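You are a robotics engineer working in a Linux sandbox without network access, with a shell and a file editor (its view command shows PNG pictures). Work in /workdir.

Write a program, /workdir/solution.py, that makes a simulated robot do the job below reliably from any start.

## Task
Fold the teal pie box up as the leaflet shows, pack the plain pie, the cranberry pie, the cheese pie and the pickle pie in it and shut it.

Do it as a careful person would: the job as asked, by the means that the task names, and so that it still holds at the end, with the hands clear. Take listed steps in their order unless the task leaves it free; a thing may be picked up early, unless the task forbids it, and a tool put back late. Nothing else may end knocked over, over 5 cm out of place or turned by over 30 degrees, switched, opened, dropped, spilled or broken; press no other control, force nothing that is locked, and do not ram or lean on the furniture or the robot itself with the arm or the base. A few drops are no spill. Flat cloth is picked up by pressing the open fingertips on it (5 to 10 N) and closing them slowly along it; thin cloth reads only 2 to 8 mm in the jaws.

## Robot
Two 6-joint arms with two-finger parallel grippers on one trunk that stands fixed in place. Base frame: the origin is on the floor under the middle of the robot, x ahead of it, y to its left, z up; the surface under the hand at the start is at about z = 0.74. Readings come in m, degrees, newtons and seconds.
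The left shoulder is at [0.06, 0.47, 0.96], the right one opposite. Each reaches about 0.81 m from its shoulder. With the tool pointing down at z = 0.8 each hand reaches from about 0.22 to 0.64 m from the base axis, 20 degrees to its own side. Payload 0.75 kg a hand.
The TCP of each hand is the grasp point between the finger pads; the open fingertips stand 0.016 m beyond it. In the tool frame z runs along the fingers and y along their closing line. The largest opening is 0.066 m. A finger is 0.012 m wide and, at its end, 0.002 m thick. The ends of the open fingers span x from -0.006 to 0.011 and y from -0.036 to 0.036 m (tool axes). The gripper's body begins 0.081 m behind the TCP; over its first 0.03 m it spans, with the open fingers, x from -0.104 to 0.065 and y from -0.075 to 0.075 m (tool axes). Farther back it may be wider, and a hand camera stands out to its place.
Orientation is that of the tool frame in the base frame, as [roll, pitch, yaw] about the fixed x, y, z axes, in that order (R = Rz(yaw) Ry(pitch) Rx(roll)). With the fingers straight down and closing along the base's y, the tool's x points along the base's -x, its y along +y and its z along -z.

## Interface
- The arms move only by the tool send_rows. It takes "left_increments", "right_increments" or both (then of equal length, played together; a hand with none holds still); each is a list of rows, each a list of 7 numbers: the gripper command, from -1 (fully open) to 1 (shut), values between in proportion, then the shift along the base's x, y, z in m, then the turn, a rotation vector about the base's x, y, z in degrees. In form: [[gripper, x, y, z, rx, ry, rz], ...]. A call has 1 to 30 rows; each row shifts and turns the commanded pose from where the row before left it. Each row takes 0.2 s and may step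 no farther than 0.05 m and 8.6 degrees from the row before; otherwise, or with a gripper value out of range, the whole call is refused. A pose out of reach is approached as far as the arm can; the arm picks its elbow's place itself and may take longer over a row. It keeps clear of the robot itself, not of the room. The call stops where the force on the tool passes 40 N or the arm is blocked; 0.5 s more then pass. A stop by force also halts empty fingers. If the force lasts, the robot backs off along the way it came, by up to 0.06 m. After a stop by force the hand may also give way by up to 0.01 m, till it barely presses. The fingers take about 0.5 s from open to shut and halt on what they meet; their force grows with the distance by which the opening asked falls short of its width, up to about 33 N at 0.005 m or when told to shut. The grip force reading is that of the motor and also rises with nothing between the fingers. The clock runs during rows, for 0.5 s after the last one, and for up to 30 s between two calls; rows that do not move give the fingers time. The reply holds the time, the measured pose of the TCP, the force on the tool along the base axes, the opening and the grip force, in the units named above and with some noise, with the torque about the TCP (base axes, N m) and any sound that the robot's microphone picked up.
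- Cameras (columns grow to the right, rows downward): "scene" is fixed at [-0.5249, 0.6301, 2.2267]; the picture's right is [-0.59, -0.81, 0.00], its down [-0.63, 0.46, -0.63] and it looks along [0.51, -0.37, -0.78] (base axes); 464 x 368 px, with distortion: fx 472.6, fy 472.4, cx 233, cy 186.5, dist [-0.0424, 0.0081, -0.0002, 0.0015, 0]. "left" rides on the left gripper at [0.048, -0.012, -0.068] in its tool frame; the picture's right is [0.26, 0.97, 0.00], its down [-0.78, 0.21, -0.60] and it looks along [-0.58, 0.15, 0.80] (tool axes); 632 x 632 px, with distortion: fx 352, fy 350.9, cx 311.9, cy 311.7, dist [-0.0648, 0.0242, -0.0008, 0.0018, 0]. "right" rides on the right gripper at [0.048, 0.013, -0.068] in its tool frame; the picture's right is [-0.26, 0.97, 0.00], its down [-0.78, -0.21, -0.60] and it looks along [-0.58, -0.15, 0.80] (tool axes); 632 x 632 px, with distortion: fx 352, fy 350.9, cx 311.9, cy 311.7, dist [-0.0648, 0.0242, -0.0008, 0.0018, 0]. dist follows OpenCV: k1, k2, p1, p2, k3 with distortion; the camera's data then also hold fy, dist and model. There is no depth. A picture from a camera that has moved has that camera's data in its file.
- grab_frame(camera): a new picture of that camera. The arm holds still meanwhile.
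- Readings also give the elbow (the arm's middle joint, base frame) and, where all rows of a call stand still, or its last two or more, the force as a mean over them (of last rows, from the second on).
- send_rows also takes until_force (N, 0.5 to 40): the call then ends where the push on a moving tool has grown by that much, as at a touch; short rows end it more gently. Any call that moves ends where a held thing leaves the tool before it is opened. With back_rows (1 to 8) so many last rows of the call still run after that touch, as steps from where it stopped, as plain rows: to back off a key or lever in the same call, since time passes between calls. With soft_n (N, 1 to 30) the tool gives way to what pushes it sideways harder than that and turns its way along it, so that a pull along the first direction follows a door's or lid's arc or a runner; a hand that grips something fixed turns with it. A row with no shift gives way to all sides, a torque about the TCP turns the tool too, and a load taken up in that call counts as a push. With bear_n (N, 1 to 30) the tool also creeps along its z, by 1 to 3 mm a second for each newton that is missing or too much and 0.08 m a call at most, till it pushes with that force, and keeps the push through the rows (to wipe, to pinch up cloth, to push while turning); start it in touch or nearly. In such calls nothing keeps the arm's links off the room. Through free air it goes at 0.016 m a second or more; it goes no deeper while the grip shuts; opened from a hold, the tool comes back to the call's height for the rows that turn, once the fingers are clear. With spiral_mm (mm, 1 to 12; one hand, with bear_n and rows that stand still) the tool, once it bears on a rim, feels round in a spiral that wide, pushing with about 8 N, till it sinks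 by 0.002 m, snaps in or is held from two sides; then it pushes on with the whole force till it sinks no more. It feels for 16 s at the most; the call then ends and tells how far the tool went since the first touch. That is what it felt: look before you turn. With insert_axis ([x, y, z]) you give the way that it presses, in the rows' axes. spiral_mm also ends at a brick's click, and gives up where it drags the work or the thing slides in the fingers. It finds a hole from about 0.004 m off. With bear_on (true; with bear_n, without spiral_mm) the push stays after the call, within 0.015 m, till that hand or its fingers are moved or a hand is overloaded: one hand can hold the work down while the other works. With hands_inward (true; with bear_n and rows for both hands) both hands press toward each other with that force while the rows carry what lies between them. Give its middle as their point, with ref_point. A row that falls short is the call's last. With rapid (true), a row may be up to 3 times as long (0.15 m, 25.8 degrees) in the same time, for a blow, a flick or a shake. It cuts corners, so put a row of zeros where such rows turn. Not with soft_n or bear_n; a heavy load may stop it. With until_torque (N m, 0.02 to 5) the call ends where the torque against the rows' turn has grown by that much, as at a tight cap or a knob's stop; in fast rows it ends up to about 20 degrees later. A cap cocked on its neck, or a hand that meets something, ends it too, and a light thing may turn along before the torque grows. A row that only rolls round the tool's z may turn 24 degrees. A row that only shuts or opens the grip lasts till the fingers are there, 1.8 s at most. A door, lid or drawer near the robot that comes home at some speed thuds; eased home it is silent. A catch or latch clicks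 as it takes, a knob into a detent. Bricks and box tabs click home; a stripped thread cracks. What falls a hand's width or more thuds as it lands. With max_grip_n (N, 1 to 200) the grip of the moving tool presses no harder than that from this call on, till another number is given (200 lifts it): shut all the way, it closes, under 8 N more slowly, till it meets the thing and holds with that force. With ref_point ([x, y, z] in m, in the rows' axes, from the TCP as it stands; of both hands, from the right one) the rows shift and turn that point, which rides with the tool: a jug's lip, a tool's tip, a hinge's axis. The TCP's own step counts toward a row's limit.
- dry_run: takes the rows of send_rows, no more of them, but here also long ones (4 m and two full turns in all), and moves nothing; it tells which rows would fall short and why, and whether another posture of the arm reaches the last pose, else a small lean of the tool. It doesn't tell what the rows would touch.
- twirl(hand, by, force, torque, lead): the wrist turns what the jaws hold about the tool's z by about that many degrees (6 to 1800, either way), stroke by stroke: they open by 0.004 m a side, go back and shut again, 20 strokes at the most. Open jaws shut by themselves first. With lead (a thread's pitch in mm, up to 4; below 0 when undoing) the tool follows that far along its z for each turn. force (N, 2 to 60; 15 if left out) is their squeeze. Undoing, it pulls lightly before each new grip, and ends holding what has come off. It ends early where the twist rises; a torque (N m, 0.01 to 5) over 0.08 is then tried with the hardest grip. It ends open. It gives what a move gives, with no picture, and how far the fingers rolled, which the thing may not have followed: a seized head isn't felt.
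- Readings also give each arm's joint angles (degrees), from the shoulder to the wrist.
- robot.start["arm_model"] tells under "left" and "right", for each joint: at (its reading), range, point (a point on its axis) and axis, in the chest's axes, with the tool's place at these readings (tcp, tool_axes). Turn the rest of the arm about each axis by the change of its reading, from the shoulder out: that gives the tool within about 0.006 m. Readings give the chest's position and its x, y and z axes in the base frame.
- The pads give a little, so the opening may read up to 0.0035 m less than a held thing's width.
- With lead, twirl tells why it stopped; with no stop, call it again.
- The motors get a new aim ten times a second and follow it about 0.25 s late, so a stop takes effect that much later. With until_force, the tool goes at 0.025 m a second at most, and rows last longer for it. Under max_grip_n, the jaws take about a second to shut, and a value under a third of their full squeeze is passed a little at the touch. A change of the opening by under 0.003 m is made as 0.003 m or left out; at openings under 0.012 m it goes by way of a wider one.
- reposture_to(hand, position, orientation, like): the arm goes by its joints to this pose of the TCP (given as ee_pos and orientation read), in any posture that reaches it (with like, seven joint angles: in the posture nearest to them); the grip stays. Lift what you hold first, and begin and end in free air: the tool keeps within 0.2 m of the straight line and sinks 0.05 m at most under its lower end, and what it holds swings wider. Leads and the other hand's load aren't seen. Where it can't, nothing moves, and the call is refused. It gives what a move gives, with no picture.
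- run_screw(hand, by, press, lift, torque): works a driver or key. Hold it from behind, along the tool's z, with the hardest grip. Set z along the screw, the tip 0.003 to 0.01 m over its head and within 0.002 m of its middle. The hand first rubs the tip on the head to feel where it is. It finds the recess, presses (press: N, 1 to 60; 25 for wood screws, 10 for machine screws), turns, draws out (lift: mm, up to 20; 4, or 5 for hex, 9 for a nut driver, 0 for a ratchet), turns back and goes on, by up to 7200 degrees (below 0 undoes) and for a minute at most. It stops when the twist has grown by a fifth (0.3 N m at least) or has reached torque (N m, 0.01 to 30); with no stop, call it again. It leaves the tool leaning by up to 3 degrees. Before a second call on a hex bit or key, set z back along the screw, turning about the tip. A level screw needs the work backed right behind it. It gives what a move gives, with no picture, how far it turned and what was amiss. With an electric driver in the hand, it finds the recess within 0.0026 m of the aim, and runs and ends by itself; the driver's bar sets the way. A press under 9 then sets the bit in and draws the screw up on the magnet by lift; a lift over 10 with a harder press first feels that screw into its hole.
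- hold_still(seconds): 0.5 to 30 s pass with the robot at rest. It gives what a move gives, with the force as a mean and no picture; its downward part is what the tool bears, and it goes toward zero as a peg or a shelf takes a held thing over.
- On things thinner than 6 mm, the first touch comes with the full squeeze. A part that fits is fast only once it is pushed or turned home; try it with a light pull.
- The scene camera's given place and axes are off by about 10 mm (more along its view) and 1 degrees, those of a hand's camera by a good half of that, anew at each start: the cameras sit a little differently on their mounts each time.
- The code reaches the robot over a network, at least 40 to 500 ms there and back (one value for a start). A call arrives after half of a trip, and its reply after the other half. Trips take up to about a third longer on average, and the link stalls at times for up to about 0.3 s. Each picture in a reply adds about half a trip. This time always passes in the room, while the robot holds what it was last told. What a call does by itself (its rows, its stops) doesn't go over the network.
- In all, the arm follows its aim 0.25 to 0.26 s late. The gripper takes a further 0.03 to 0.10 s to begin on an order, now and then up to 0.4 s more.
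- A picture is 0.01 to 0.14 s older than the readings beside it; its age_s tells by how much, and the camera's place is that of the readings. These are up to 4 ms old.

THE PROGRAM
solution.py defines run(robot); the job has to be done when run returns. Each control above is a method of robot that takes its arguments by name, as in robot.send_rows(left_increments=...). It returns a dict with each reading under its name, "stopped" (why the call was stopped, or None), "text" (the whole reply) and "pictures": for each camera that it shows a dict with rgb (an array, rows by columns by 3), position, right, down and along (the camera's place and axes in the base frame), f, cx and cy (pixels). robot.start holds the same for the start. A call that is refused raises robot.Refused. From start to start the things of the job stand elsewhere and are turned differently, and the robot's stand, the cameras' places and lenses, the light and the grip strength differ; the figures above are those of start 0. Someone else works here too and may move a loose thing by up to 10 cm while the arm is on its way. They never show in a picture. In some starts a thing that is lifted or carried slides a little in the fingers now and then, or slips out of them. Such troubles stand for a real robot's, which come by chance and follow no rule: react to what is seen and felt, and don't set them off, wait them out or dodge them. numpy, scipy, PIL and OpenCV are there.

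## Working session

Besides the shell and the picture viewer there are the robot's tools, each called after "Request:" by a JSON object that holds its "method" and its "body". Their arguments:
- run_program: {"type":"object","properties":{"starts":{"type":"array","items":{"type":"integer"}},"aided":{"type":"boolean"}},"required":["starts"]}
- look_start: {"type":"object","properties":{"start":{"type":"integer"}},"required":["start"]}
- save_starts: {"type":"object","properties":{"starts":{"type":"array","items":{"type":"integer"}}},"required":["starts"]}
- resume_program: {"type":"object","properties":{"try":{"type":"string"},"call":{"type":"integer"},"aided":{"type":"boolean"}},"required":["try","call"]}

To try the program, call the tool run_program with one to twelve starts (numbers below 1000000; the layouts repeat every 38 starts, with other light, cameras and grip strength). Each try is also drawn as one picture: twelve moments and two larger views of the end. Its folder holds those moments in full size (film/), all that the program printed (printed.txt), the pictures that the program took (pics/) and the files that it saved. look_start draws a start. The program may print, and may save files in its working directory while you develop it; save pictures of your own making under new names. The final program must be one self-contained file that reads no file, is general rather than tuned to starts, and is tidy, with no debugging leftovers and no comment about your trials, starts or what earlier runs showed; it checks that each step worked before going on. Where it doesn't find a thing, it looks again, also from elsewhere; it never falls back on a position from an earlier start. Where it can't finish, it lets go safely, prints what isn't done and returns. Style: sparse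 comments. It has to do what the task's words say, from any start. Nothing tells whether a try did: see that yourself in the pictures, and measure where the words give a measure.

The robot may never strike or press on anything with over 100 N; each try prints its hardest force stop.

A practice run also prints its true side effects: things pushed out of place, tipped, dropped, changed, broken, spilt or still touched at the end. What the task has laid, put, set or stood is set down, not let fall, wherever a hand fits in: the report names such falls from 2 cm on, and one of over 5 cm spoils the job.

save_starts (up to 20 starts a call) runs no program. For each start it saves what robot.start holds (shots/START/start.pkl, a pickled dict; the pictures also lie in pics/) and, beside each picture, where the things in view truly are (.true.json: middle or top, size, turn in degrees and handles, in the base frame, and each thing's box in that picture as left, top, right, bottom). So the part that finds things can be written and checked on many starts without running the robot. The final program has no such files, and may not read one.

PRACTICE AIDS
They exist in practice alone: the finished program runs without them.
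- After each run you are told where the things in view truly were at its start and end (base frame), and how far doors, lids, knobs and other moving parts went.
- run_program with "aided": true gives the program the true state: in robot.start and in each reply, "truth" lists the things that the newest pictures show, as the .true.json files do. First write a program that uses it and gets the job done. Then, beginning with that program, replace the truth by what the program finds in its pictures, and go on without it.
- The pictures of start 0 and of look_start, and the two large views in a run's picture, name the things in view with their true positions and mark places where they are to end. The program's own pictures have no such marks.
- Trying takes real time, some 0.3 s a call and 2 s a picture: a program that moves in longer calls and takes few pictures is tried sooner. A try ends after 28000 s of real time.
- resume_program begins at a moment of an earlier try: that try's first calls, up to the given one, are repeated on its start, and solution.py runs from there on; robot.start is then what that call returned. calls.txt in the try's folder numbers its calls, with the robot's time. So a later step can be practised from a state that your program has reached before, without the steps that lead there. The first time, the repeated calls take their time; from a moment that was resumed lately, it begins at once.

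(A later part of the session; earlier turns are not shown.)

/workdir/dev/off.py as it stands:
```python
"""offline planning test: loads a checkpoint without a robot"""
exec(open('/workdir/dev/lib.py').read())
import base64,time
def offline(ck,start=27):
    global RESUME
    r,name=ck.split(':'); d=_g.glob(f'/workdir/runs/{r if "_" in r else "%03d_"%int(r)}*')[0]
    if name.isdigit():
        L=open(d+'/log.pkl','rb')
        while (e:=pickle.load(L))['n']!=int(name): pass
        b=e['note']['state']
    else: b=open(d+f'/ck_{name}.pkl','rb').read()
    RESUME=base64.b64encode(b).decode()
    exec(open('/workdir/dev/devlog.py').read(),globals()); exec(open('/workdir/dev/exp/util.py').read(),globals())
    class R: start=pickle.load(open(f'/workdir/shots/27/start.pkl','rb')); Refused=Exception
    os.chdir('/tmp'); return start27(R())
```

```bash
cd /workdir && cat src/60_stroke.py
```

```text
# ---------------------------------------------------------------- planning strokes

# The tool's pose, its opening, the force it gives, the carton's shape and the way in which the pushed panel goes.
Stop = namedtuple("Stop", "T opening push box way", defaults=[Z])
Plan = namedtuple("Plan", "cost hand finger stops hold")  # stops(box) gives the stroke; hold is the other hand's pose on the box
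ORIENTATIONS = np.array([aim(slant(heading, tilt), vec(cos(spin), sin(spin), 0)) for tilt in range(0, 57, 7)
                         for heading in np.linspace(0, 360, 1 + int(45 * sin(tilt)), endpoint=False)
                         for spin in range(0, 360, 12)])
HOLDS = np.array([rot(Z * spin) @ rot(Y * tilt) @ aim(-Z, X) for spin in range(0, 360, 15) for tilt in range(-48, 49, 12)])
HOLD_FORCE, ARMS_APART = 20.0, 20.0


def standing(R, opening, finger, p):
    """The tool's pose with the lowest corner of a finger (or, for 0, the point between the two) at p."""
    points = finger_points(opening, (finger,) if finger else (-1, 1)) @ R.T
    t = R @ (fingertip(opening, finger) - X * TIP_WIDTH / 2 * np.clip(5 * R[2, 0], -1, 1))
    return pose(p - vec(t[0], t[1], points[:, 2].min()), R)


def touching(box, name, u, v, R, opening, finger, gap=0.0):
    """The tool's pose with a fingertip over the point (u, v) of a panel, so that the finger just meets its outer face."""
    F = box.frames()[name]
    T = pose(apply(F, vec(u, v, 0)) - R @ fingertip(opening, finger), R)
    P = apply(inv(F) @ T, finger_points(opening, (finger,) if finger else (-1, 1), FINE_HULL))
    lines = EDGE_LINES[NAMES.index(name)]
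    over = (P[:, :2] @ lines[:, :2].T + lines[:, 2] < 0.3).all(1)
    return pose(-F[:3, 2] * (P[over, 2].max(initial=0) + CARD / 2 + gap)) @ T


def shifted(T, d):
    return pose(d) @ T


class Planner(Cell):
    """Chooses how the hands stand for a stroke, and plays it."""

    def __init__(self, robot):
        super().__init__(robot)
        self.holding = {}

    def reachable(self, hand, points, cost, opening=0.0, finger=0, orientations=ORIENTATIONS):
        """(cost, orientation) for those tool orientations with which a fingertip gets to all the points."""
        R = orientations[np.isfinite(cost)]
        T = poses(np.array(points)[:, None] - R @ fingertip(opening, finger), R)
        room = ease(inverses(hand, T) - self[hand].errors[:6]).min(0)
        bulk = np.einsum("...ij,kj->...ki", T[..., :3, :3], BALL_CENTRE[ON_HAND]) + T[..., None, :3, 3]
        free = gap_to_blocks(bulk, BALL_RADIUS[ON_HAND], self.fixtures).min((0, 2)) > 5
        cost = cost[np.isfinite(cost)] + 6 / np.maximum(room, 1)
        return [(k, r) for k, r, ok in zip(cost, R, free & (room > 2)) if ok]

    def joints_along(self, hand, stops):
        Q = inverses(hand, np.array([s.T for s in stops]))
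        smooth = np.abs(np.diff(Q, axis=0)).max(initial=0) < 90
        return Q if smooth and ease(Q - self[hand].error_at(Q[len(Q) // 2])).min() > 2 else None

    def room_along(self, hand, Q, stops, touched):
        """The least gap, beyond what is needed, between the arm and all that it is not to touch on its way."""
        least, n = np.inf, len(BALLS) - 2
        for q, stop in zip(Q, stops):
            P, radius = body(hand, q, stop.opening)
            P, radius = P[0, 2:], radius[2:]
            least = min(least, gap_to_blocks(P, radius, self.fixtures).min() - 7, (P[:n, 2] - radius[:n]).min() - TABLE - 6,
                        gap_to_blocks(P[:n], radius[:n], panel_blocks(stop.box)).min() - 5,
                        gap_to_blocks(P[n:], 0, panel_blocks(stop.box, touched)).min() - 3)
            if least < 0:
                break
        return least

    def hold_options(self, hand, spots):
        """Ways to press the carton on the table with both open fingertips, best first, as (cost, pose in the box frame)."""
        options = []
        for k, spot in spots:
            points = [self.box.at(*spot, CARD), self.box.at(*spot, 50)]
            options += [(c, inv(self.box.T) @ standing(R, MAX_OPEN, 0, points[0]))
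                        for c, R in self.reachable(hand, points, k + 0.3 * (1 + HOLDS[:, 2, 2]), MAX_OPEN, 0, HOLDS)]
        options.sort(key=lambda o: o[0])
        now = self.holding.get(hand)
        if now is not None:
            options[:0] = [(k / 2, now) for k, spot in spots if np.linalg.norm(apply(now, fingertip(0))[:2] - spot) < 8][:1]
        return options

    def holder_for(self, hand, Q, stops, finger, holds):
        """The first of the holds (cost, pose, body) that keeps clear of the working arm and of the raised panels."""
        swept = [(body(hand, q, s.opening), 0) for q, s in zip(Q, stops)]
        swept += [(body(hand, q + strain_of(hand, q, fingertip(s.opening, finger), s.push), s.opening), 17)
                  for q, s in list(zip(Q, stops))[::2] if s.push.any()]
        P, r = np.array([p[0] for (p, _), _ in swept]), np.array([r - less for (_, r), less in swept])
        radius, few = swept[0][0][1], np.linspace(0, len(Q) - 1, 4).astype(int)
        raised = [b for s in stops[::3] + stops[-1:] for b in panel_blocks(s.box, s.box.lying())]
        bodies = holds[2]
        index = np.flatnonzero(gap_between(bodies[:, BULKY], radius[BULKY], P[few][:, BULKY].reshape(-1, 3),
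                                           r[few][:, BULKY].ravel()).min(1) > ARMS_APART)
        for chunk in np.array_split(index, len(index) // 25 + 1):
            chunk = chunk[gap_between(bodies[chunk][:, COARSE], radius[COARSE], P[:, COARSE].reshape(-1, 3),
                                      r[:, COARSE].ravel()).min(1, initial=np.inf) > ARMS_APART]
            chunk = chunk[gap_to_blocks(bodies[chunk], radius, raised).min(1, initial=np.inf) > 8]
            if len(chunk):
                return holds[0][chunk[0]], holds[1][chunk[0]]
        return None

    def choose(self, hand, options, touched, spots=None, tries=14, beat=np.inf):
        """The best of the strokes (cost, finger, stops) that fits, with a place for the other hand to hold the carton."""
        mate, n, holds, best, tried = self.other(hand), len(BALLS), None, None, []
        for cost, finger, make in sorted(options, key=lambda o: o[0])[:8 * tries]:
            if cost >= beat or len(tried) >= tries:
                break
            stops = make(self.box)
            T = stops[len(stops) // 2].T
            if any(np.abs((T - other)[:3] / [0.2, 0.2, 0.2, 20]).max() < 1 for other in tried):
                continue
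            Q = self.joints_along(hand, stops)
            room = -1 if Q is None else self.room_along(hand, Q, stops, touched)
            if room < 0:
                continue
            tried.append(T)
            cost, hold = cost + 2 / (room + 2), None
            if spots:
                if holds is None:
                    found = self.hold_options(mate, spots)
                    if not found:
                        return None
                    bodies, radius = body(mate, inverses(mate, np.array([self.box.T @ T for _, T in found])), MAX_OPEN)
                    fits = np.flatnonzero((gap_to_blocks(bodies[:, 2:], radius[2:], self.fixtures).min(1) > 8) &
                                          ((bodies[:, :n, 2] - radius[:n]).min(1) > TABLE + 8))
                    holds = [found[i][0] for i in fits], [found[i][1] for i in fits], bodies[fits]
                extra, hold = self.holder_for(hand, Q, stops, finger, holds) or (np.inf, None)
                cost += extra
            if cost < beat:
                best, beat = Plan(cost, hand, finger, make, hold), cost
        return best

    def best_of(self, groups):
        """The best plan over groups of (hand, options, touched, spots); None if there is none."""
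        best = None
        for group in sorted((g for g in groups if g[1]), key=lambda g: min(o[0] for o in g[1])):
            best = self.choose(*group, beat=best.cost if best else np.inf) or best
        return best

    def let_go(self, hand):
        if self.holding.pop(hand, None) is not None:
            self.move(hand, [self[hand].T, shifted(self[hand].T, Z * 12), shifted(self[hand].T, Z * 45)], step=8)

    def arrange(self, goals):
        """Brings one or both hands to (pose, opening) through free air, getting the other arm out of the way if need be."""
        joints = {h: self[h].joints_for(T) for h, (T, _) in goals.items()}
        order = list(goals)
        if len(order) == 2 and self.clearance(order[0], joints[order[0]], blocks=[])[0] < 25:
            order.reverse()
        for hand in order:
            mate = self.other(hand)
            if mate not in self.holding and self.clearance(hand, joints[hand], blocks=[], table=False)[0] < 4:
                self.park(mate)
            self.go(hand, joints[hand], goals[hand][1], margin=20)

    def press_down(self, hand, hold, force=HOLD_FORCE):
        T = self.box.T @ hold
        self[hand].finger = 0
        self.move(hand, [shifted(T, Z * 8), T, (T, -Z * force)], step=6)
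        self.holding[hand] = hold

    def take_up(self, plan):
        """Sets the holding hand down and brings the working hand to the start of its stroke."""
        hand, mate, first = plan.hand, self.other(plan.hand), plan.stops(self.box)[0]
        self.let_go(hand)
        if plan.hold is None or plan.hold is not self.holding.get(mate):
            self.let_go(mate)
        if plan.hold is not None and mate not in self.holding:
            self.arrange({mate: (shifted(self.box.T @ plan.hold, Z * 45), MAX_OPEN), hand: (first.T, first.opening)})
            self.press_down(mate, plan.hold)
        else:
            self.arrange({hand: (first.T, first.opening)})
        self[hand].finger = plan.finger

    def stroke(self, hand, stops, step=5.0, turn=3.0, **options):
        """Plays the stops, while a holding hand pushes back."""
        track, start = [], None
        for stop in stops:
            track += self.track(hand, [(stop.T, stop.push)], stop.opening, step, turn, start)
            start = track[-1]
        tracks, mate = {hand: track}, self[self.other(hand)]
        if mate.hand in self.holding:
            tracks[mate.hand] = [(mate.aimed, mate.grip, -Z * HOLD_FORCE - 0.6 * push * [1, 1, 0]) for _, _, push in track]
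        self.play(tracks, **options)

    def drive(self, hand, stops, step=4.0, follow=False):
        """Pushes through the stops, aiming farther or less far as the finger lags or leads. False if it slipped off."""
        arm, extra, deeper = self[hand], 0.0, 0.0
        for stop in stops:
            across = unit(stop.push - (stop.push @ stop.way) * stop.way) * follow
            self.stroke(hand, [stop._replace(T=shifted(stop.T, extra * stop.way + deeper * across))], step=step)
            lag = arm.lag - extra * stop.way
            self.trace(hand, f"extra {extra:.1f} along {lag @ stop.way:.1f} deeper {deeper:.1f}")
            if lag @ stop.way < -22 or np.linalg.norm(lag) > 26:
                return False
            give = arm.give(stop.way)
            extra = np.clip(extra + 0.7 * lag @ stop.way, -give * max(stop.push @ stop.way, 0), min(7 * give + 4, 24))
            deeper = np.clip(deeper - 0.8 * lag @ across, -4, 10)
        return True

    def pause(self, seconds):
        for part in np.diff(np.r_[np.arange(0, seconds, 30), seconds]):
            self.take(self.robot.hold_still(seconds=max(float(part), 0.5)))

    def slide_box(self, target):
        """Drags the carton to a pose with two fingertips pressed on its floor. False if no hand can."""
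        way = [blend(self.box.T, target, t) for t in np.linspace(0, 1, 5)]
        force = -12 * Z + 3.6 * unit(target[:3, 3] - self.box.T[:3, 3])

        def stops(box, hold):
            shapes = [box.moved(T) for T in way]
            return [Stop(shifted(way[0] @ hold, Z * 45), MAX_OPEN, NO_FORCE, box)] + \
                [Stop(b.T @ hold, MAX_OPEN, force, b) for b in shapes] + \
                [Stop(shifted(target @ hold, Z * 45), MAX_OPEN, NO_FORCE, shapes[-1])]

        spots = [(np.hypot(x, y) / 100, vec(x, y)) for x in (-30, 0, 30) for y in (-40, 0, 40)]
        plans = [self.choose(h, [(k, 0, lambda box, hold=hold: stops(box, hold)) for k, hold in self.hold_options(h, spots)],
                             self.box.lying()) for h in HANDS]
        plan = min(filter(None, plans), key=lambda p: p.cost, default=None)
        if plan is None:
            return False
        self.take_up(plan)
        hand, path = plan.hand, plan.stops(self.box)
        mate = self.other(hand)
        if self.clearance(hand, self.joints_along(hand, path), blocks=[], table=False).min() < 10 or \
                min(self.clearance(mate, self[mate].aimed, blocks=panel_blocks(s.box), table=False)[0] for s in path) < 15:
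            self.park(mate)
        self.press_down(hand, inv(self.box.T) @ path[1].T, 12)
        self.stroke(hand, path[1:-1], step=6, turn=1.5)
        self.box = path[-1].box
        self.let_go(hand)
        self.observe(hand)
        return True
```

```bash
cd /workdir && cat src/70_fold.py src/75_lid.py dev/exp/e2.py dev/exp/util.py /tmp/t.py
```

```text
# ---------------------------------------------------------------- folding

HOOK_OPENING = 44.0
CREASE_LENGTH = {name: 40.0 if "ear" in name else 160.0 if name[:4] in ("wing", "flap") else 176.0 for name in CREASES}

# A free edge by which a crease is folded: its panel, the way to the crease, places along it with the spots for the
# holding hand, and how far the creases in between give under the load.
Edge = namedtuple("Edge", "crease panel inward places flex")


def rest_after(peak):
    return max(0.6 * (peak - 15), 0.7 * peak - 18, 0)


def side_edge(s):
    return Edge("side" + SIGN[s], "side" + SIGN[s], -s * X, [
        (vec(s * 131.85, y), [(abs(dx - 25) / 60 + (abs(v - y) / 60) ** 2, vec(-s * dx, v))
                              for dx in (10, 40) for v in range(-75, 76, 25) if abs(v - y) <= 80]) for y in (-60, 0, 60)], {})


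def ear_edge(s, ear):
    end = -1 if ear == "fear" else 1
    return Edge("side" + SIGN[s], ear + SIGN[s], -s * X, [
        (vec(s * 130, end * 112), [(abs(dx - 25) / 60 + (110 - y) / 40, vec(-s * dx, end * y))
                                   for dx in (0, 25, 45) for y in (110, 90, 70)])], {ear + SIGN[s]: 28})


def floor_spots(*ys):
    return [(abs(x) / 80 + k / 10, vec(x, y)) for k, y in enumerate(ys) for x in (-25, 0, 25)]


def front_edge(flex):
    return Edge("front", "inner", Y, [(vec(0, -185.3), floor_spots(30, 0, 55))], {"ridge": flex, "inner": flex})


def lid_edge(crease, flex):
    return Edge(crease, "flap", -Y, [(vec(x, 346.2), floor_spots(0, -25, 25, -45)) for x in (0, -30, 30)], flex)


def loaded(box, edge, angle, load=1.0):
    """The carton with an edge's crease at an angle and the creases in between bent by a share of the full load."""
    return box.bent({edge.crease: angle} | {c: box.angles[c] + k * min(load, 1) for c, k in edge.flex.items()})


def pad_cost(box, inward, finger, lean_wanted):
    """How well each tool orientation turns a finger's pad to an edge, leaning back from it like a spatula."""
    pad = -finger * ORIENTATIONS[:, :, 1]
    lean = np.degrees(np.arcsin(pad[:, 2]))
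    askew = np.degrees(np.arccos(np.clip(unit(pad[:, :2]) @ box.way(*inward)[:2], -1, 1)))
    roll = np.degrees(np.arcsin(np.abs(ORIENTATIONS[:, 2, 0])))
    cost = ((lean - lean_wanted) / 16) ** 2 + (askew / 22) ** 2 + (roll / 45) ** 2
    return np.where((lean > 7) & (lean < lean_wanted + 14) & (askew < 26), cost, np.inf)


def crease_force(box, crease, p, bend=60.0):
    """The force at p that holds a crease bent so far beyond its rest."""
    F = box.frames()[crease]
    way = np.cross(F[:3, :3] @ PANELS[crease][2], p - apply(F, vec(*PANELS[crease][1], 0)))
    return way / (way @ way) * CREASE_LENGTH[crease] * np.clip(bend / 36, 0, 1.15)


def nip_stops(box, edge, place, R, finger, top, preload):
    """A fingertip presses on the cut edge of a flat panel and takes it up by friction."""
    inward, start = box.way(*edge.inward), box.angles[edge.crease]
    p = box.point(edge.panel, *place, -CARD / 2)

    def stop(p, push=NO_FORCE, shape=box, way=Z):
        return Stop(standing(R, HOOK_OPENING, finger, p), HOOK_OPENING, push, shape, way)

    down = -Z * (p[2] < TABLE + 2.5)
    stops = [stop(p - inward * 11 + Z * 32), stop(p - inward * 7), stop(p - inward * 7, 3 * down), stop(p, inward + 2 * down),
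             stop(p, inward * preload + 2 * down)]
    for angle in np.linspace(start, top, 8)[1:]:
        shape = loaded(box, edge, angle, (angle - start) / 20)
        p = shape.point(edge.panel, *place, -CARD / 2)
        lift = crease_force(shape, edge.crease, p, 2.4 * (angle - start))
        chord = unit(np.cross(box.way(*PANELS[edge.crease][2]), lift))
        stops.append(stop(p, chord * preload + lift, shape, unit(lift)))
    after = box.bent({c: max(rest_after(shape.angles[c]), box.angles[c]) for c in CREASES})
    return stops + [stop(p, NO_FORCE, shape), stop(p - inward * 20 + Z * 12, NO_FORCE, after)]


def hooked(box, edge, place, R, finger, gap=0.0, depth=13.0):
    """The tool's pose with a finger reaching round a panel's free edge to its outer face."""
    F = box.frames()[edge.panel][:3, :3]
    pad = -finger * R[:, 1]
    share = pad @ F[:, 2] if pad @ F @ edge.inward > 0 else 1.0
    for d in np.arange(depth, -1, -0.7):
        T = touching(box, edge.panel, *(place + edge.inward[:2] * d * share), R, HOOK_OPENING, finger)
        if apply(T, finger_points(HOOK_OPENING))[:, 2].min() > TABLE - 0.3:
            break
    return shifted(T, -box.way(*edge.inward) * gap)


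def hook_stops(box, edge, place, R, finger, peak, depth=13.0):
    """A finger gets behind a panel that stands ajar and folds it to the peak angle. The last four stops let it go."""
    start, pad = box.angles[edge.crease], -finger * R[:, 1]
    up = unit(np.cross(pad, box.way(*PANELS[edge.crease][2])))
    up *= np.sign(up[2])
    first, gap = hooked(box, edge, place, R, finger, 7, depth), box.point(edge.panel, *place)[2] - TABLE - 2.5
    down = -3 * Z * (gap < depth)
    stops = [Stop(shifted(first, up * (depth + 20)), HOOK_OPENING, NO_FORCE, box), Stop(first, HOOK_OPENING, down, box)]
    for angle in np.r_[start, start + 5, np.linspace(start + 12, peak, int((peak - start) / 14) + 1)]:
        shape = loaded(box, edge, angle, (angle - start) / 12)
        F = shape.frames()[edge.panel][:3, :3]
        along = F @ edge.inward
        T = hooked(shape, edge, place, R, finger, depth=np.interp(-pad @ along, [-0.55, 0], [min(gap, depth), depth]))
        force = crease_force(shape, edge.crease, apply(T, fingertip(HOOK_OPENING, finger)), (angle - start + 3) * (1 + (start < 25)))
        force += unit(force) * np.clip(0.5 * (angle - 132), 0, 7) * edge.crease.startswith("side")
        slope = np.clip(1.2 * (pad @ along) / max(pad @ unit(force), 0.05), 0, 2.0)
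        push = force + along * (np.linalg.norm(force) + 0.5) * slope + down * (angle == start)
        stops.append(Stop(T, HOOK_OPENING, push, shape, unit(force)))
    rest = rest_after(peak)
    for angle, load in (((2 * peak + rest) / 3, 0.5), ((peak + 2 * rest) / 3, 0.2), (rest, 0)):
        shape = loaded(box, edge, angle, load)
        T = hooked(shape, edge, place, R, finger, 6 * (angle == rest), depth)
        stops.append(Stop(T, HOOK_OPENING, load * crease_force(shape, edge.crease, apply(T, fingertip(HOOK_OPENING, finger))), shape))
    return stops + [Stop(shifted(stops[-1].T, up * (depth + 25)), HOOK_OPENING, NO_FORCE, shape)]


def pinch_stops(box, edge, place, lean, flip, least, peak, depth=24.0):
    """Both fingers take a panel by its faces and turn it about its crease, which they keep on the table."""
    along = rot(Z * lean) @ edge.inward
    grasp = pose(vec(*place, 0) + edge.inward * depth, np.stack([np.cross(flip * Z, along), flip * Z, along], 1)) @ pose(-fingertip(0))

    def stop(angle, opening, push=NO_FORCE, back=0.0):
        shape, F = box.bent({edge.crease: angle}), box.bent({edge.crease: max(angle, least)}).frames()[edge.panel]
        slip = apply((shape.frames()[edge.panel] - F) @ grasp, fingertip(0))
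        return Stop(shifted(F @ grasp, slip - back * F[:3, :3] @ edge.inward), opening, push, shape)

    start, rest = box.angles[edge.crease], rest_after(peak) + 4
    return [stop(start, 30, back=depth + 18), stop(start, 30), stop(start, 0)] + \
        [stop(a, 0, -Z * 4) for a in np.linspace(max(start, least), peak, 7)] + \
        [stop(a, 0, -Z * 3) for a in np.linspace(peak, rest, 4)[1:]] + [stop(rest, 26), stop(rest, 26, back=depth + 18)]


def ear_spot(ear, reach=40.0, height=15.0):
    return (1 if ear[-1] == "+" else -1) * (86.5 + height), (1 if ear[0] == "b" else -1) * (88.3 + reach)


def ear_cost(box, ear, finger):
    """The fingertip has to meet an ear first: a push high up tips the side in and jams the ear on the floor."""
    ribs = np.array([(x, finger * y, -1) for x in (0.206, -0.362) for y in (0, 0.425)])
    normals = np.array([box.bent({ear: a}).frames()[ear][:3, 2] for a in (0, 35)])
    overhang = np.einsum("nij,rj,ki->nrk", ORIENTATIONS, ribs, normals).max((1, 2))
    facing = -finger * ORIENTATIONS[:, :, 1] @ normals[0]
    tilt = np.degrees(np.arccos(-ORIENTATIONS[:, 2, 2]))
    return np.where((overhang < 0.06) & (facing > 0.6) & (tilt < 43), (tilt / 40) ** 2 + 4 * np.maximum(overhang + 0.05, 0), np.inf)


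def ear_stops(box, ear, R, finger, peak):
    """A finger sweeps an ear round its upright crease."""
    start, rest = box.angles[ear], rest_after(peak)
    up = unit(Z - R[:, 2])

    def stop(angle, load, gap=0.0, lift=0.0):
        shape = box.bent({ear: angle})
        push = load * crease_force(shape, ear, shape.point(ear, *ear_spot(ear)))
        return Stop(shifted(touching(shape, ear, *ear_spot(ear), R, HOOK_OPENING, finger, gap), up * lift), HOOK_OPENING, push, shape)

    return [stop(start, 0, 12, 50), stop(start, 0, 12)] + [stop(a, a > start) for a in np.linspace(start, peak, 9)] + \
        [stop((2 * peak + rest) / 3, 0.5), stop((peak + 2 * rest) / 3, 0), stop(rest, 0, 7), stop(rest, 0, 7, 50)]


def roll_stops(box, u, roll, finger, lean):
    """One finger rolls the inner wall over the front wall; the other backs the front wall up, and the two squeeze."""
    start, rolled = box.angles["front"], box.angles["ridge"] + box.angles["inner"]

    def stop(front, total, load=1.0, gap=0.0, lift=0.0):
        ridge = np.interp(total, [0, rolled, max(rolled + 40, 115), 180], [0, box.angles["ridge"], 70, 90])
        shape = box.bent({"front": front, "ridge": ridge, "inner": total - ridge})
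        tilt = np.interp(total, [100, 165], [lean, 0])
        R = box.T[:3, :3] @ rot(X * tilt) @ rot(Y * roll) @ aim(-Z, -finger * X)
        reach = np.interp(total, [40, 90, 180], [27, 32, 32])
        T = touching(shape, "inner", u, -143.5 - reach, R, 0, finger, gap)
        room = inv(shape.frames()["front"])
        tip = apply(room @ T, fingertip(0))[2]
        opening = np.clip((tip + CARD / 2 + 1) / cos(tilt), 42 * (total < 90), 60)
        T = shifted(T, Z * lift) @ pose(-Y * finger * opening / 2)
        force = load * crease_force(shape, "front" if front < 90 else "inner", apply(T, fingertip(opening, finger)))
        if total > 100:
            force = force * [0, 0, 1]
        return Stop(T, opening, force, shape, shape.frames()["inner"][:3, 2])

    stops = [stop(start, rolled, 0, 8, 42), stop(start, rolled, 0, 8)] + \
        [stop(a, rolled + 13 * (a - start) / (90 - start), (a - start) / (90 - start)) for a in np.linspace(start, 89.9, 4)] + \
        [stop(90, total) for total in np.linspace(rolled + 28, 180, 13)]
    return stops + [stops[-1]._replace(T=stops[-1].T @ pose(-Z * k), opening=24, push=NO_FORCE) for k in (0, 50)]


class Folder(Planner):
    def plan_edge(self, edges, stops, angles, lean, **how):
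        """The best plan, over edges, places, hands and fingers, for a stroke on a free edge."""
        groups, turn = [], self.box.T[:3, :3].T
        for edge in edges:
            for place, spots in edge.places:
                points = [loaded(self.box, edge, a, a != angles[0]).point(edge.panel, *place) for a in angles]
                for hand in HANDS:
                    options = [(cost, finger, lambda box, R=turn @ R, finger=finger, place=place, edge=edge:
                                stops(box, edge, place, box.T[:3, :3] @ R, finger, **how))
                               for finger in (1, -1) for cost, R in self.reachable(
                                   hand, points, pad_cost(self.box, edge.inward, finger, lean), HOOK_OPENING, finger)]
                    groups.append((hand, options, [edge.panel, edge.crease], spots))
        return self.best_of(groups)

    def plan_nip(self, edges, top, preload):
        return self.plan_edge(edges, nip_stops, (0, top), 14, top=top, preload=preload)

    def plan_hook(self, edge, peak, depth=13.0):
        start = self.box.angles[edge.crease]
        return self.plan_edge([edge], hook_stops, (start, (start + peak) / 2, peak), 25, peak=peak, depth=depth)

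    def plan_pinch(self, edge, peak):
        options = [((lean / 60) ** 2 + abs(place[1]) / 150 + max(least - self.box.angles[edge.crease], 0) / 30, 0,
                    lambda box, how=(place, lean, flip, least): pinch_stops(box, edge, *how, peak))
                   for place, _ in edge.places for lean in range(-45, 46, 15) for flip in (1, -1) for least in (0, 60, 72)]
        return self.best_of([(hand, options, [edge.panel], None, 30) for hand in HANDS])

    def plan_ear(self, ear, peak):
        turn, end = self.box.T[:3, :3].T, np.sign(ear_spot(ear)[1])
        points = [self.box.bent({ear: a}).point(ear, *ear_spot(ear)) for a in (0, 70, peak)]
        spots = floor_spots(-end * 20, -end * 50) + (floor_spots(90) if end < 0 else [])
        return self.best_of([(hand, [(k, finger, lambda box, R=turn @ R, finger=finger: ear_stops(box, ear, box.T[:3, :3] @ R, finger, peak))
                                     for finger in (1, -1) for k, R in self.reachable(
                                         hand, points, ear_cost(self.box, ear, finger), HOOK_OPENING, finger)], [ear], spots)
                             for hand in HANDS])

    def plan_roll(self):
        options = [((roll / 30) ** 2 + abs(u) / 30 + abs(lean - 22) / 20, finger, lambda box, how=(u, roll, finger, lean): roll_stops(box, *how))
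                   for u in (0, -20, 20) for roll in range(-40, 41, 10) for finger in (1, -1) for lean in (22, 12)]
        return self.best_of([(hand, options, ["front", "ridge", "inner"], floor_spots(50, 25, 75)) for hand in HANDS])

    def begin(self, plan):
        """Gets ready for a stroke, looks where the carton is and returns the stops."""
        self.take_up(plan)
        self.observe(plan.hand)
        return plan.stops(self.box)

    def bail_out(self, hand):
        arm = self[hand]
        self.stroke(hand, [Stop(shifted(arm.T, Z * k), arm.grip, NO_FORCE, None) for k in (10, 40)])

    def nip(self, plan):
        stops = self.begin(plan)
        for part in (stops[1:3], stops[3:4], stops[4:5]):
            self.stroke(plan.hand, part, step=3.5)
        if self.drive(plan.hand, stops[5:-2], step=3, follow=True):
            self.stroke(plan.hand, stops[-2:])
            self.box = stops[-1].box
        else:
            self.bail_out(plan.hand)
        self.observe(plan.hand)

    def hook(self, plan, seconds):
        stops = self.begin(plan)
        self.stroke(plan.hand, stops[1:2])
        if self.drive(plan.hand, stops[2:-4] + stops[-5:-4]):
            self.pause(seconds)
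            self.stroke(plan.hand, stops[-4:], step=7)
            self.box = stops[-1].box
        else:
            self.bail_out(plan.hand)
        self.observe(plan.hand)

    def pinch(self, plan, seconds):
        stops = self.begin(plan)
        self.stroke(plan.hand, stops[:2])
        self.grip(plan.hand, 0, 3)
        self.stroke(plan.hand, stops[3:-5])
        self.trace(plan.hand)
        self.pause(seconds)
        self.stroke(plan.hand, stops[-5:-2], step=7, turn=5)
        self.grip(plan.hand, 26, 3)
        self.stroke(plan.hand, stops[-1:])
        self.box = stops[-1].box
        self.observe(plan.hand)

    def sweep(self, plan, seconds):
        stops = self.begin(plan)
        self.stroke(plan.hand, stops[:-4])
        self.trace(plan.hand)
        self.pause(seconds)
        self.stroke(plan.hand, stops[-4:], step=7)
        self.box = stops[-1].box
        self.observe(plan.hand)

    def roll(self, plan):
        stops = self.begin(plan)
        self.stroke(plan.hand, stops[:2])
        for stop in stops[2:-2]:
            self.stroke(plan.hand, [stop], step=3)
            if stop.box.angles["front"] == 90 and stop.box.angles['ridge']+stop.box.angles['inner']>120: self.trace(plan.hand, f"T {stop.box.angles['ridge']+stop.box.angles['inner']:.0f} open {self[plan.hand].opening:.0f}/{stop.opening:.0f}")
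            if self[plan.hand].lag[2] < -7:
                self.stroke(plan.hand, [Stop(shifted(self[plan.hand].T, self.box.way(0, -y, z)), 42, NO_FORCE, None) for y, z in ((0, 0), (10, 25), (30, 55))])
                self.observe(plan.hand)
                return False
        self.grip(plan.hand, 0, 4)
        self.trace(plan.hand, f"open {self[plan.hand].opening:.0f}")
        self.stroke(plan.hand, stops[-2:-1])
        self.grip(plan.hand, 24, 2)
        self.stroke(plan.hand, stops[-1:])
        self.box = stops[-1].box
        self.observe(plan.hand)
        return True
# ---------------------------------------------------------------- the lid

LID_OPENING = 30.0


def lid_stops(box, u, R, way):
    """Both fingertips get under the lid's end and swing it up, then go along its back through (y, z, push, back, lid)."""
    back, lid = box.angles["back"], box.angles["lid"]
    panel, end = ("flap", 346.2) if box.angles["flap"] < 30 else ("lid", 309.6)

    def under(shape, gap=0.0):
        for depth in np.arange(22, -1, -1):
            T = touching(shape, panel, u, end - depth, R, LID_OPENING, 0, gap)
            if apply(T, finger_points(LID_OPENING))[:, 2].min() > TABLE + 2:
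                break
        return T

    first = under(box, 6)
    stops = [Stop(shifted(first, box.way(0, y, z)), LID_OPENING, NO_FORCE, box) for y, z in ((40, 40), (36, 0), (0, 0))]
    for angle in np.linspace(lid, max(98 - back, lid), 8):
        shape = box.bent({"lid": angle})
        stops.append(Stop(under(shape), LID_OPENING, crease_force(shape, "lid", shape.point("lid", u, 300), angle - lid), shape))
    front = finger_points(LID_OPENING, hull=HULL[:4]) @ R.T @ box.T[:3, :3]
    corner = box.way(0, front[:, 1].min(), front[:, 2].min())
    return stops + [Stop(pose(box.at(u, y, z) - corner, R), LID_OPENING, box.way(*push), box.bent({"back": b, "lid": a}))
                    for y, z, push, b, a in way]


class Packer(Folder):
    def plan_lid(self, way, spots):
        options = [(abs(u) / 40 + (abs(tilt - 45) / 12) ** 2 + (turn / 25) ** 2 + (flip > 0) * 0.3, 0,
                    lambda box, u=u, R=rot(Z * turn) @ aim(slant(-90, tilt), flip * Y): lid_stops(box, u, box.T[:3, :3] @ R, way))
                   for u in (0, -25, 25) for tilt in (38, 45, 52) for turn in range(-30, 31, 15) for flip in (-1, 1)]
        return self.best_of([(hand, options, ["back", "lid", "flap"], spots, 30) for hand in HANDS])
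WAY=[(110,130,(0,-1,0),35,62),(112,95,(0,-2,0),40,62),(110,66,(0,-3,0),45,62),(98,63,(0,-4,0),60,58),(86,61,(0,-4,0),75,55),(74,60,(0,-4,-1),90,52)]
def run(robot):
    c=start27(robot); p=c.plan_lid(WAY,floor_spots(-20,-45,0)); S=c.begin(p); h=p.hand
    c.stroke(h,S[1:4])
    for s in S[4:]:
        c.stroke(h,[s],step=7); c.look('right'); print(c.robot.n,apply(inv(c.box.T),c[h].tip()),tangles(c))
    c.pause(20); tr(c,'right','held')
    c.stroke(h,[s._replace(push=NO_FORCE) for s in S[-2:-5:-1]]+[S[-4]._replace(T=shifted(S[-4].T,c.box.way(0,70,15)),push=NO_FORCE)],step=7); tr(c,'right','free')
    ckpt(c,'up')
import time as _t
def lagof(c,h): return inv(c.box.T)[:3,:3]@c[h].lag
def desc(c,plan):
    if plan is None: return print('no plan')
    s=plan.stops(c.box); T=inv(c.box.T)@s[1].T; Q=c.joints_along(plan.hand,s); hold=plan.hold; I=lambda v:np.round(v).astype(int).tolist()
    print(f'PLAN {plan.cost:.2f} {plan.hand} at {I(T[:3,3])} z {I(T[:3,2]*100)} y {I(T[:3,1]*100)} ease {-1 if Q is None else ease(Q).min():.0f}', '' if hold is None else f'hold {I(hold[:2,3])} z {I(hold[:3,2]*100)} y {I(hold[:2,1]*100)}')
class Dev(globals().get('Job',Packer)):
    def observe(c,hand,*a,**k):
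        v=c.look(hand); t=c.robot.truth
        ang={k:t[n]['now'] for k,n in TNAME.items() if n in t and t[n]['n']==c.robot.n}
        b,(T,),info=fit_carton([v],c.box.bent(ang),(1.0,0.2),(8.0,4.0),{k:3.0 for k,a in c.box.bent(ang).angles.items() if abs(a)>5},reaches=WIDE_SEARCH)
        print(c.robot.n,' see',hand[0],b.T[:2,3],round(b.yaw,1),f"{info['hits']}/{info['sought']}",'||',tangles(c))
        c.box=b.bent(c.box.angles|ang) if info['hits']>40 else c.box.bent(ang)
    verbose=True
    def trace(c,hand,tag=''):
        if c.verbose: tr(c,hand,f'  {tag} lag {lagof(c,hand)} F {np.linalg.norm(c[hand].force):.0f}')
    def take_up(c,plan): desc(c,plan); super().take_up(plan)
def tr(c,cam,tag=''):
    c.look(cam); print(c.robot.n,tag,'||',tangles(c))
def start27(robot,cls=None):
    c=begin(robot,cls or Dev)
    if len(c.fixtures)==1:
        c.fixtures=[PLATFORM,block(pose((415,-309,TABLE),rot(Z*100)),(-95,-95,0),(95,95,8)),block(pose((415,-309,TABLE),rot(Z*100)),(-72,-72,0),(72,72,37)),
                    block(pose((560,60,TABLE),rot(Z*-8)@rot(Y*35)),(0,-220,0),(50,220,320))]
    return c
def low(c,h,q=None):
    P=apply(inv(c.box.T)@(c[h].T if q is None else c[h].pose_at(q)),finger_points(c[h].opening)); return P[P[:,2].argmin()]
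exec(open('/workdir/dev/off.py').read())
c=offline('45:nip'); print(c.box.angles)
exec(open('/workdir/dev/exp/e2.py').read())
p=c.plan_lid(WAY,floor_spots(-20,-45,0)); desc(c,p)
for s in p.stops(c.box): print(apply(inv(c.box.T)@s.T,fingertip(0)))
```

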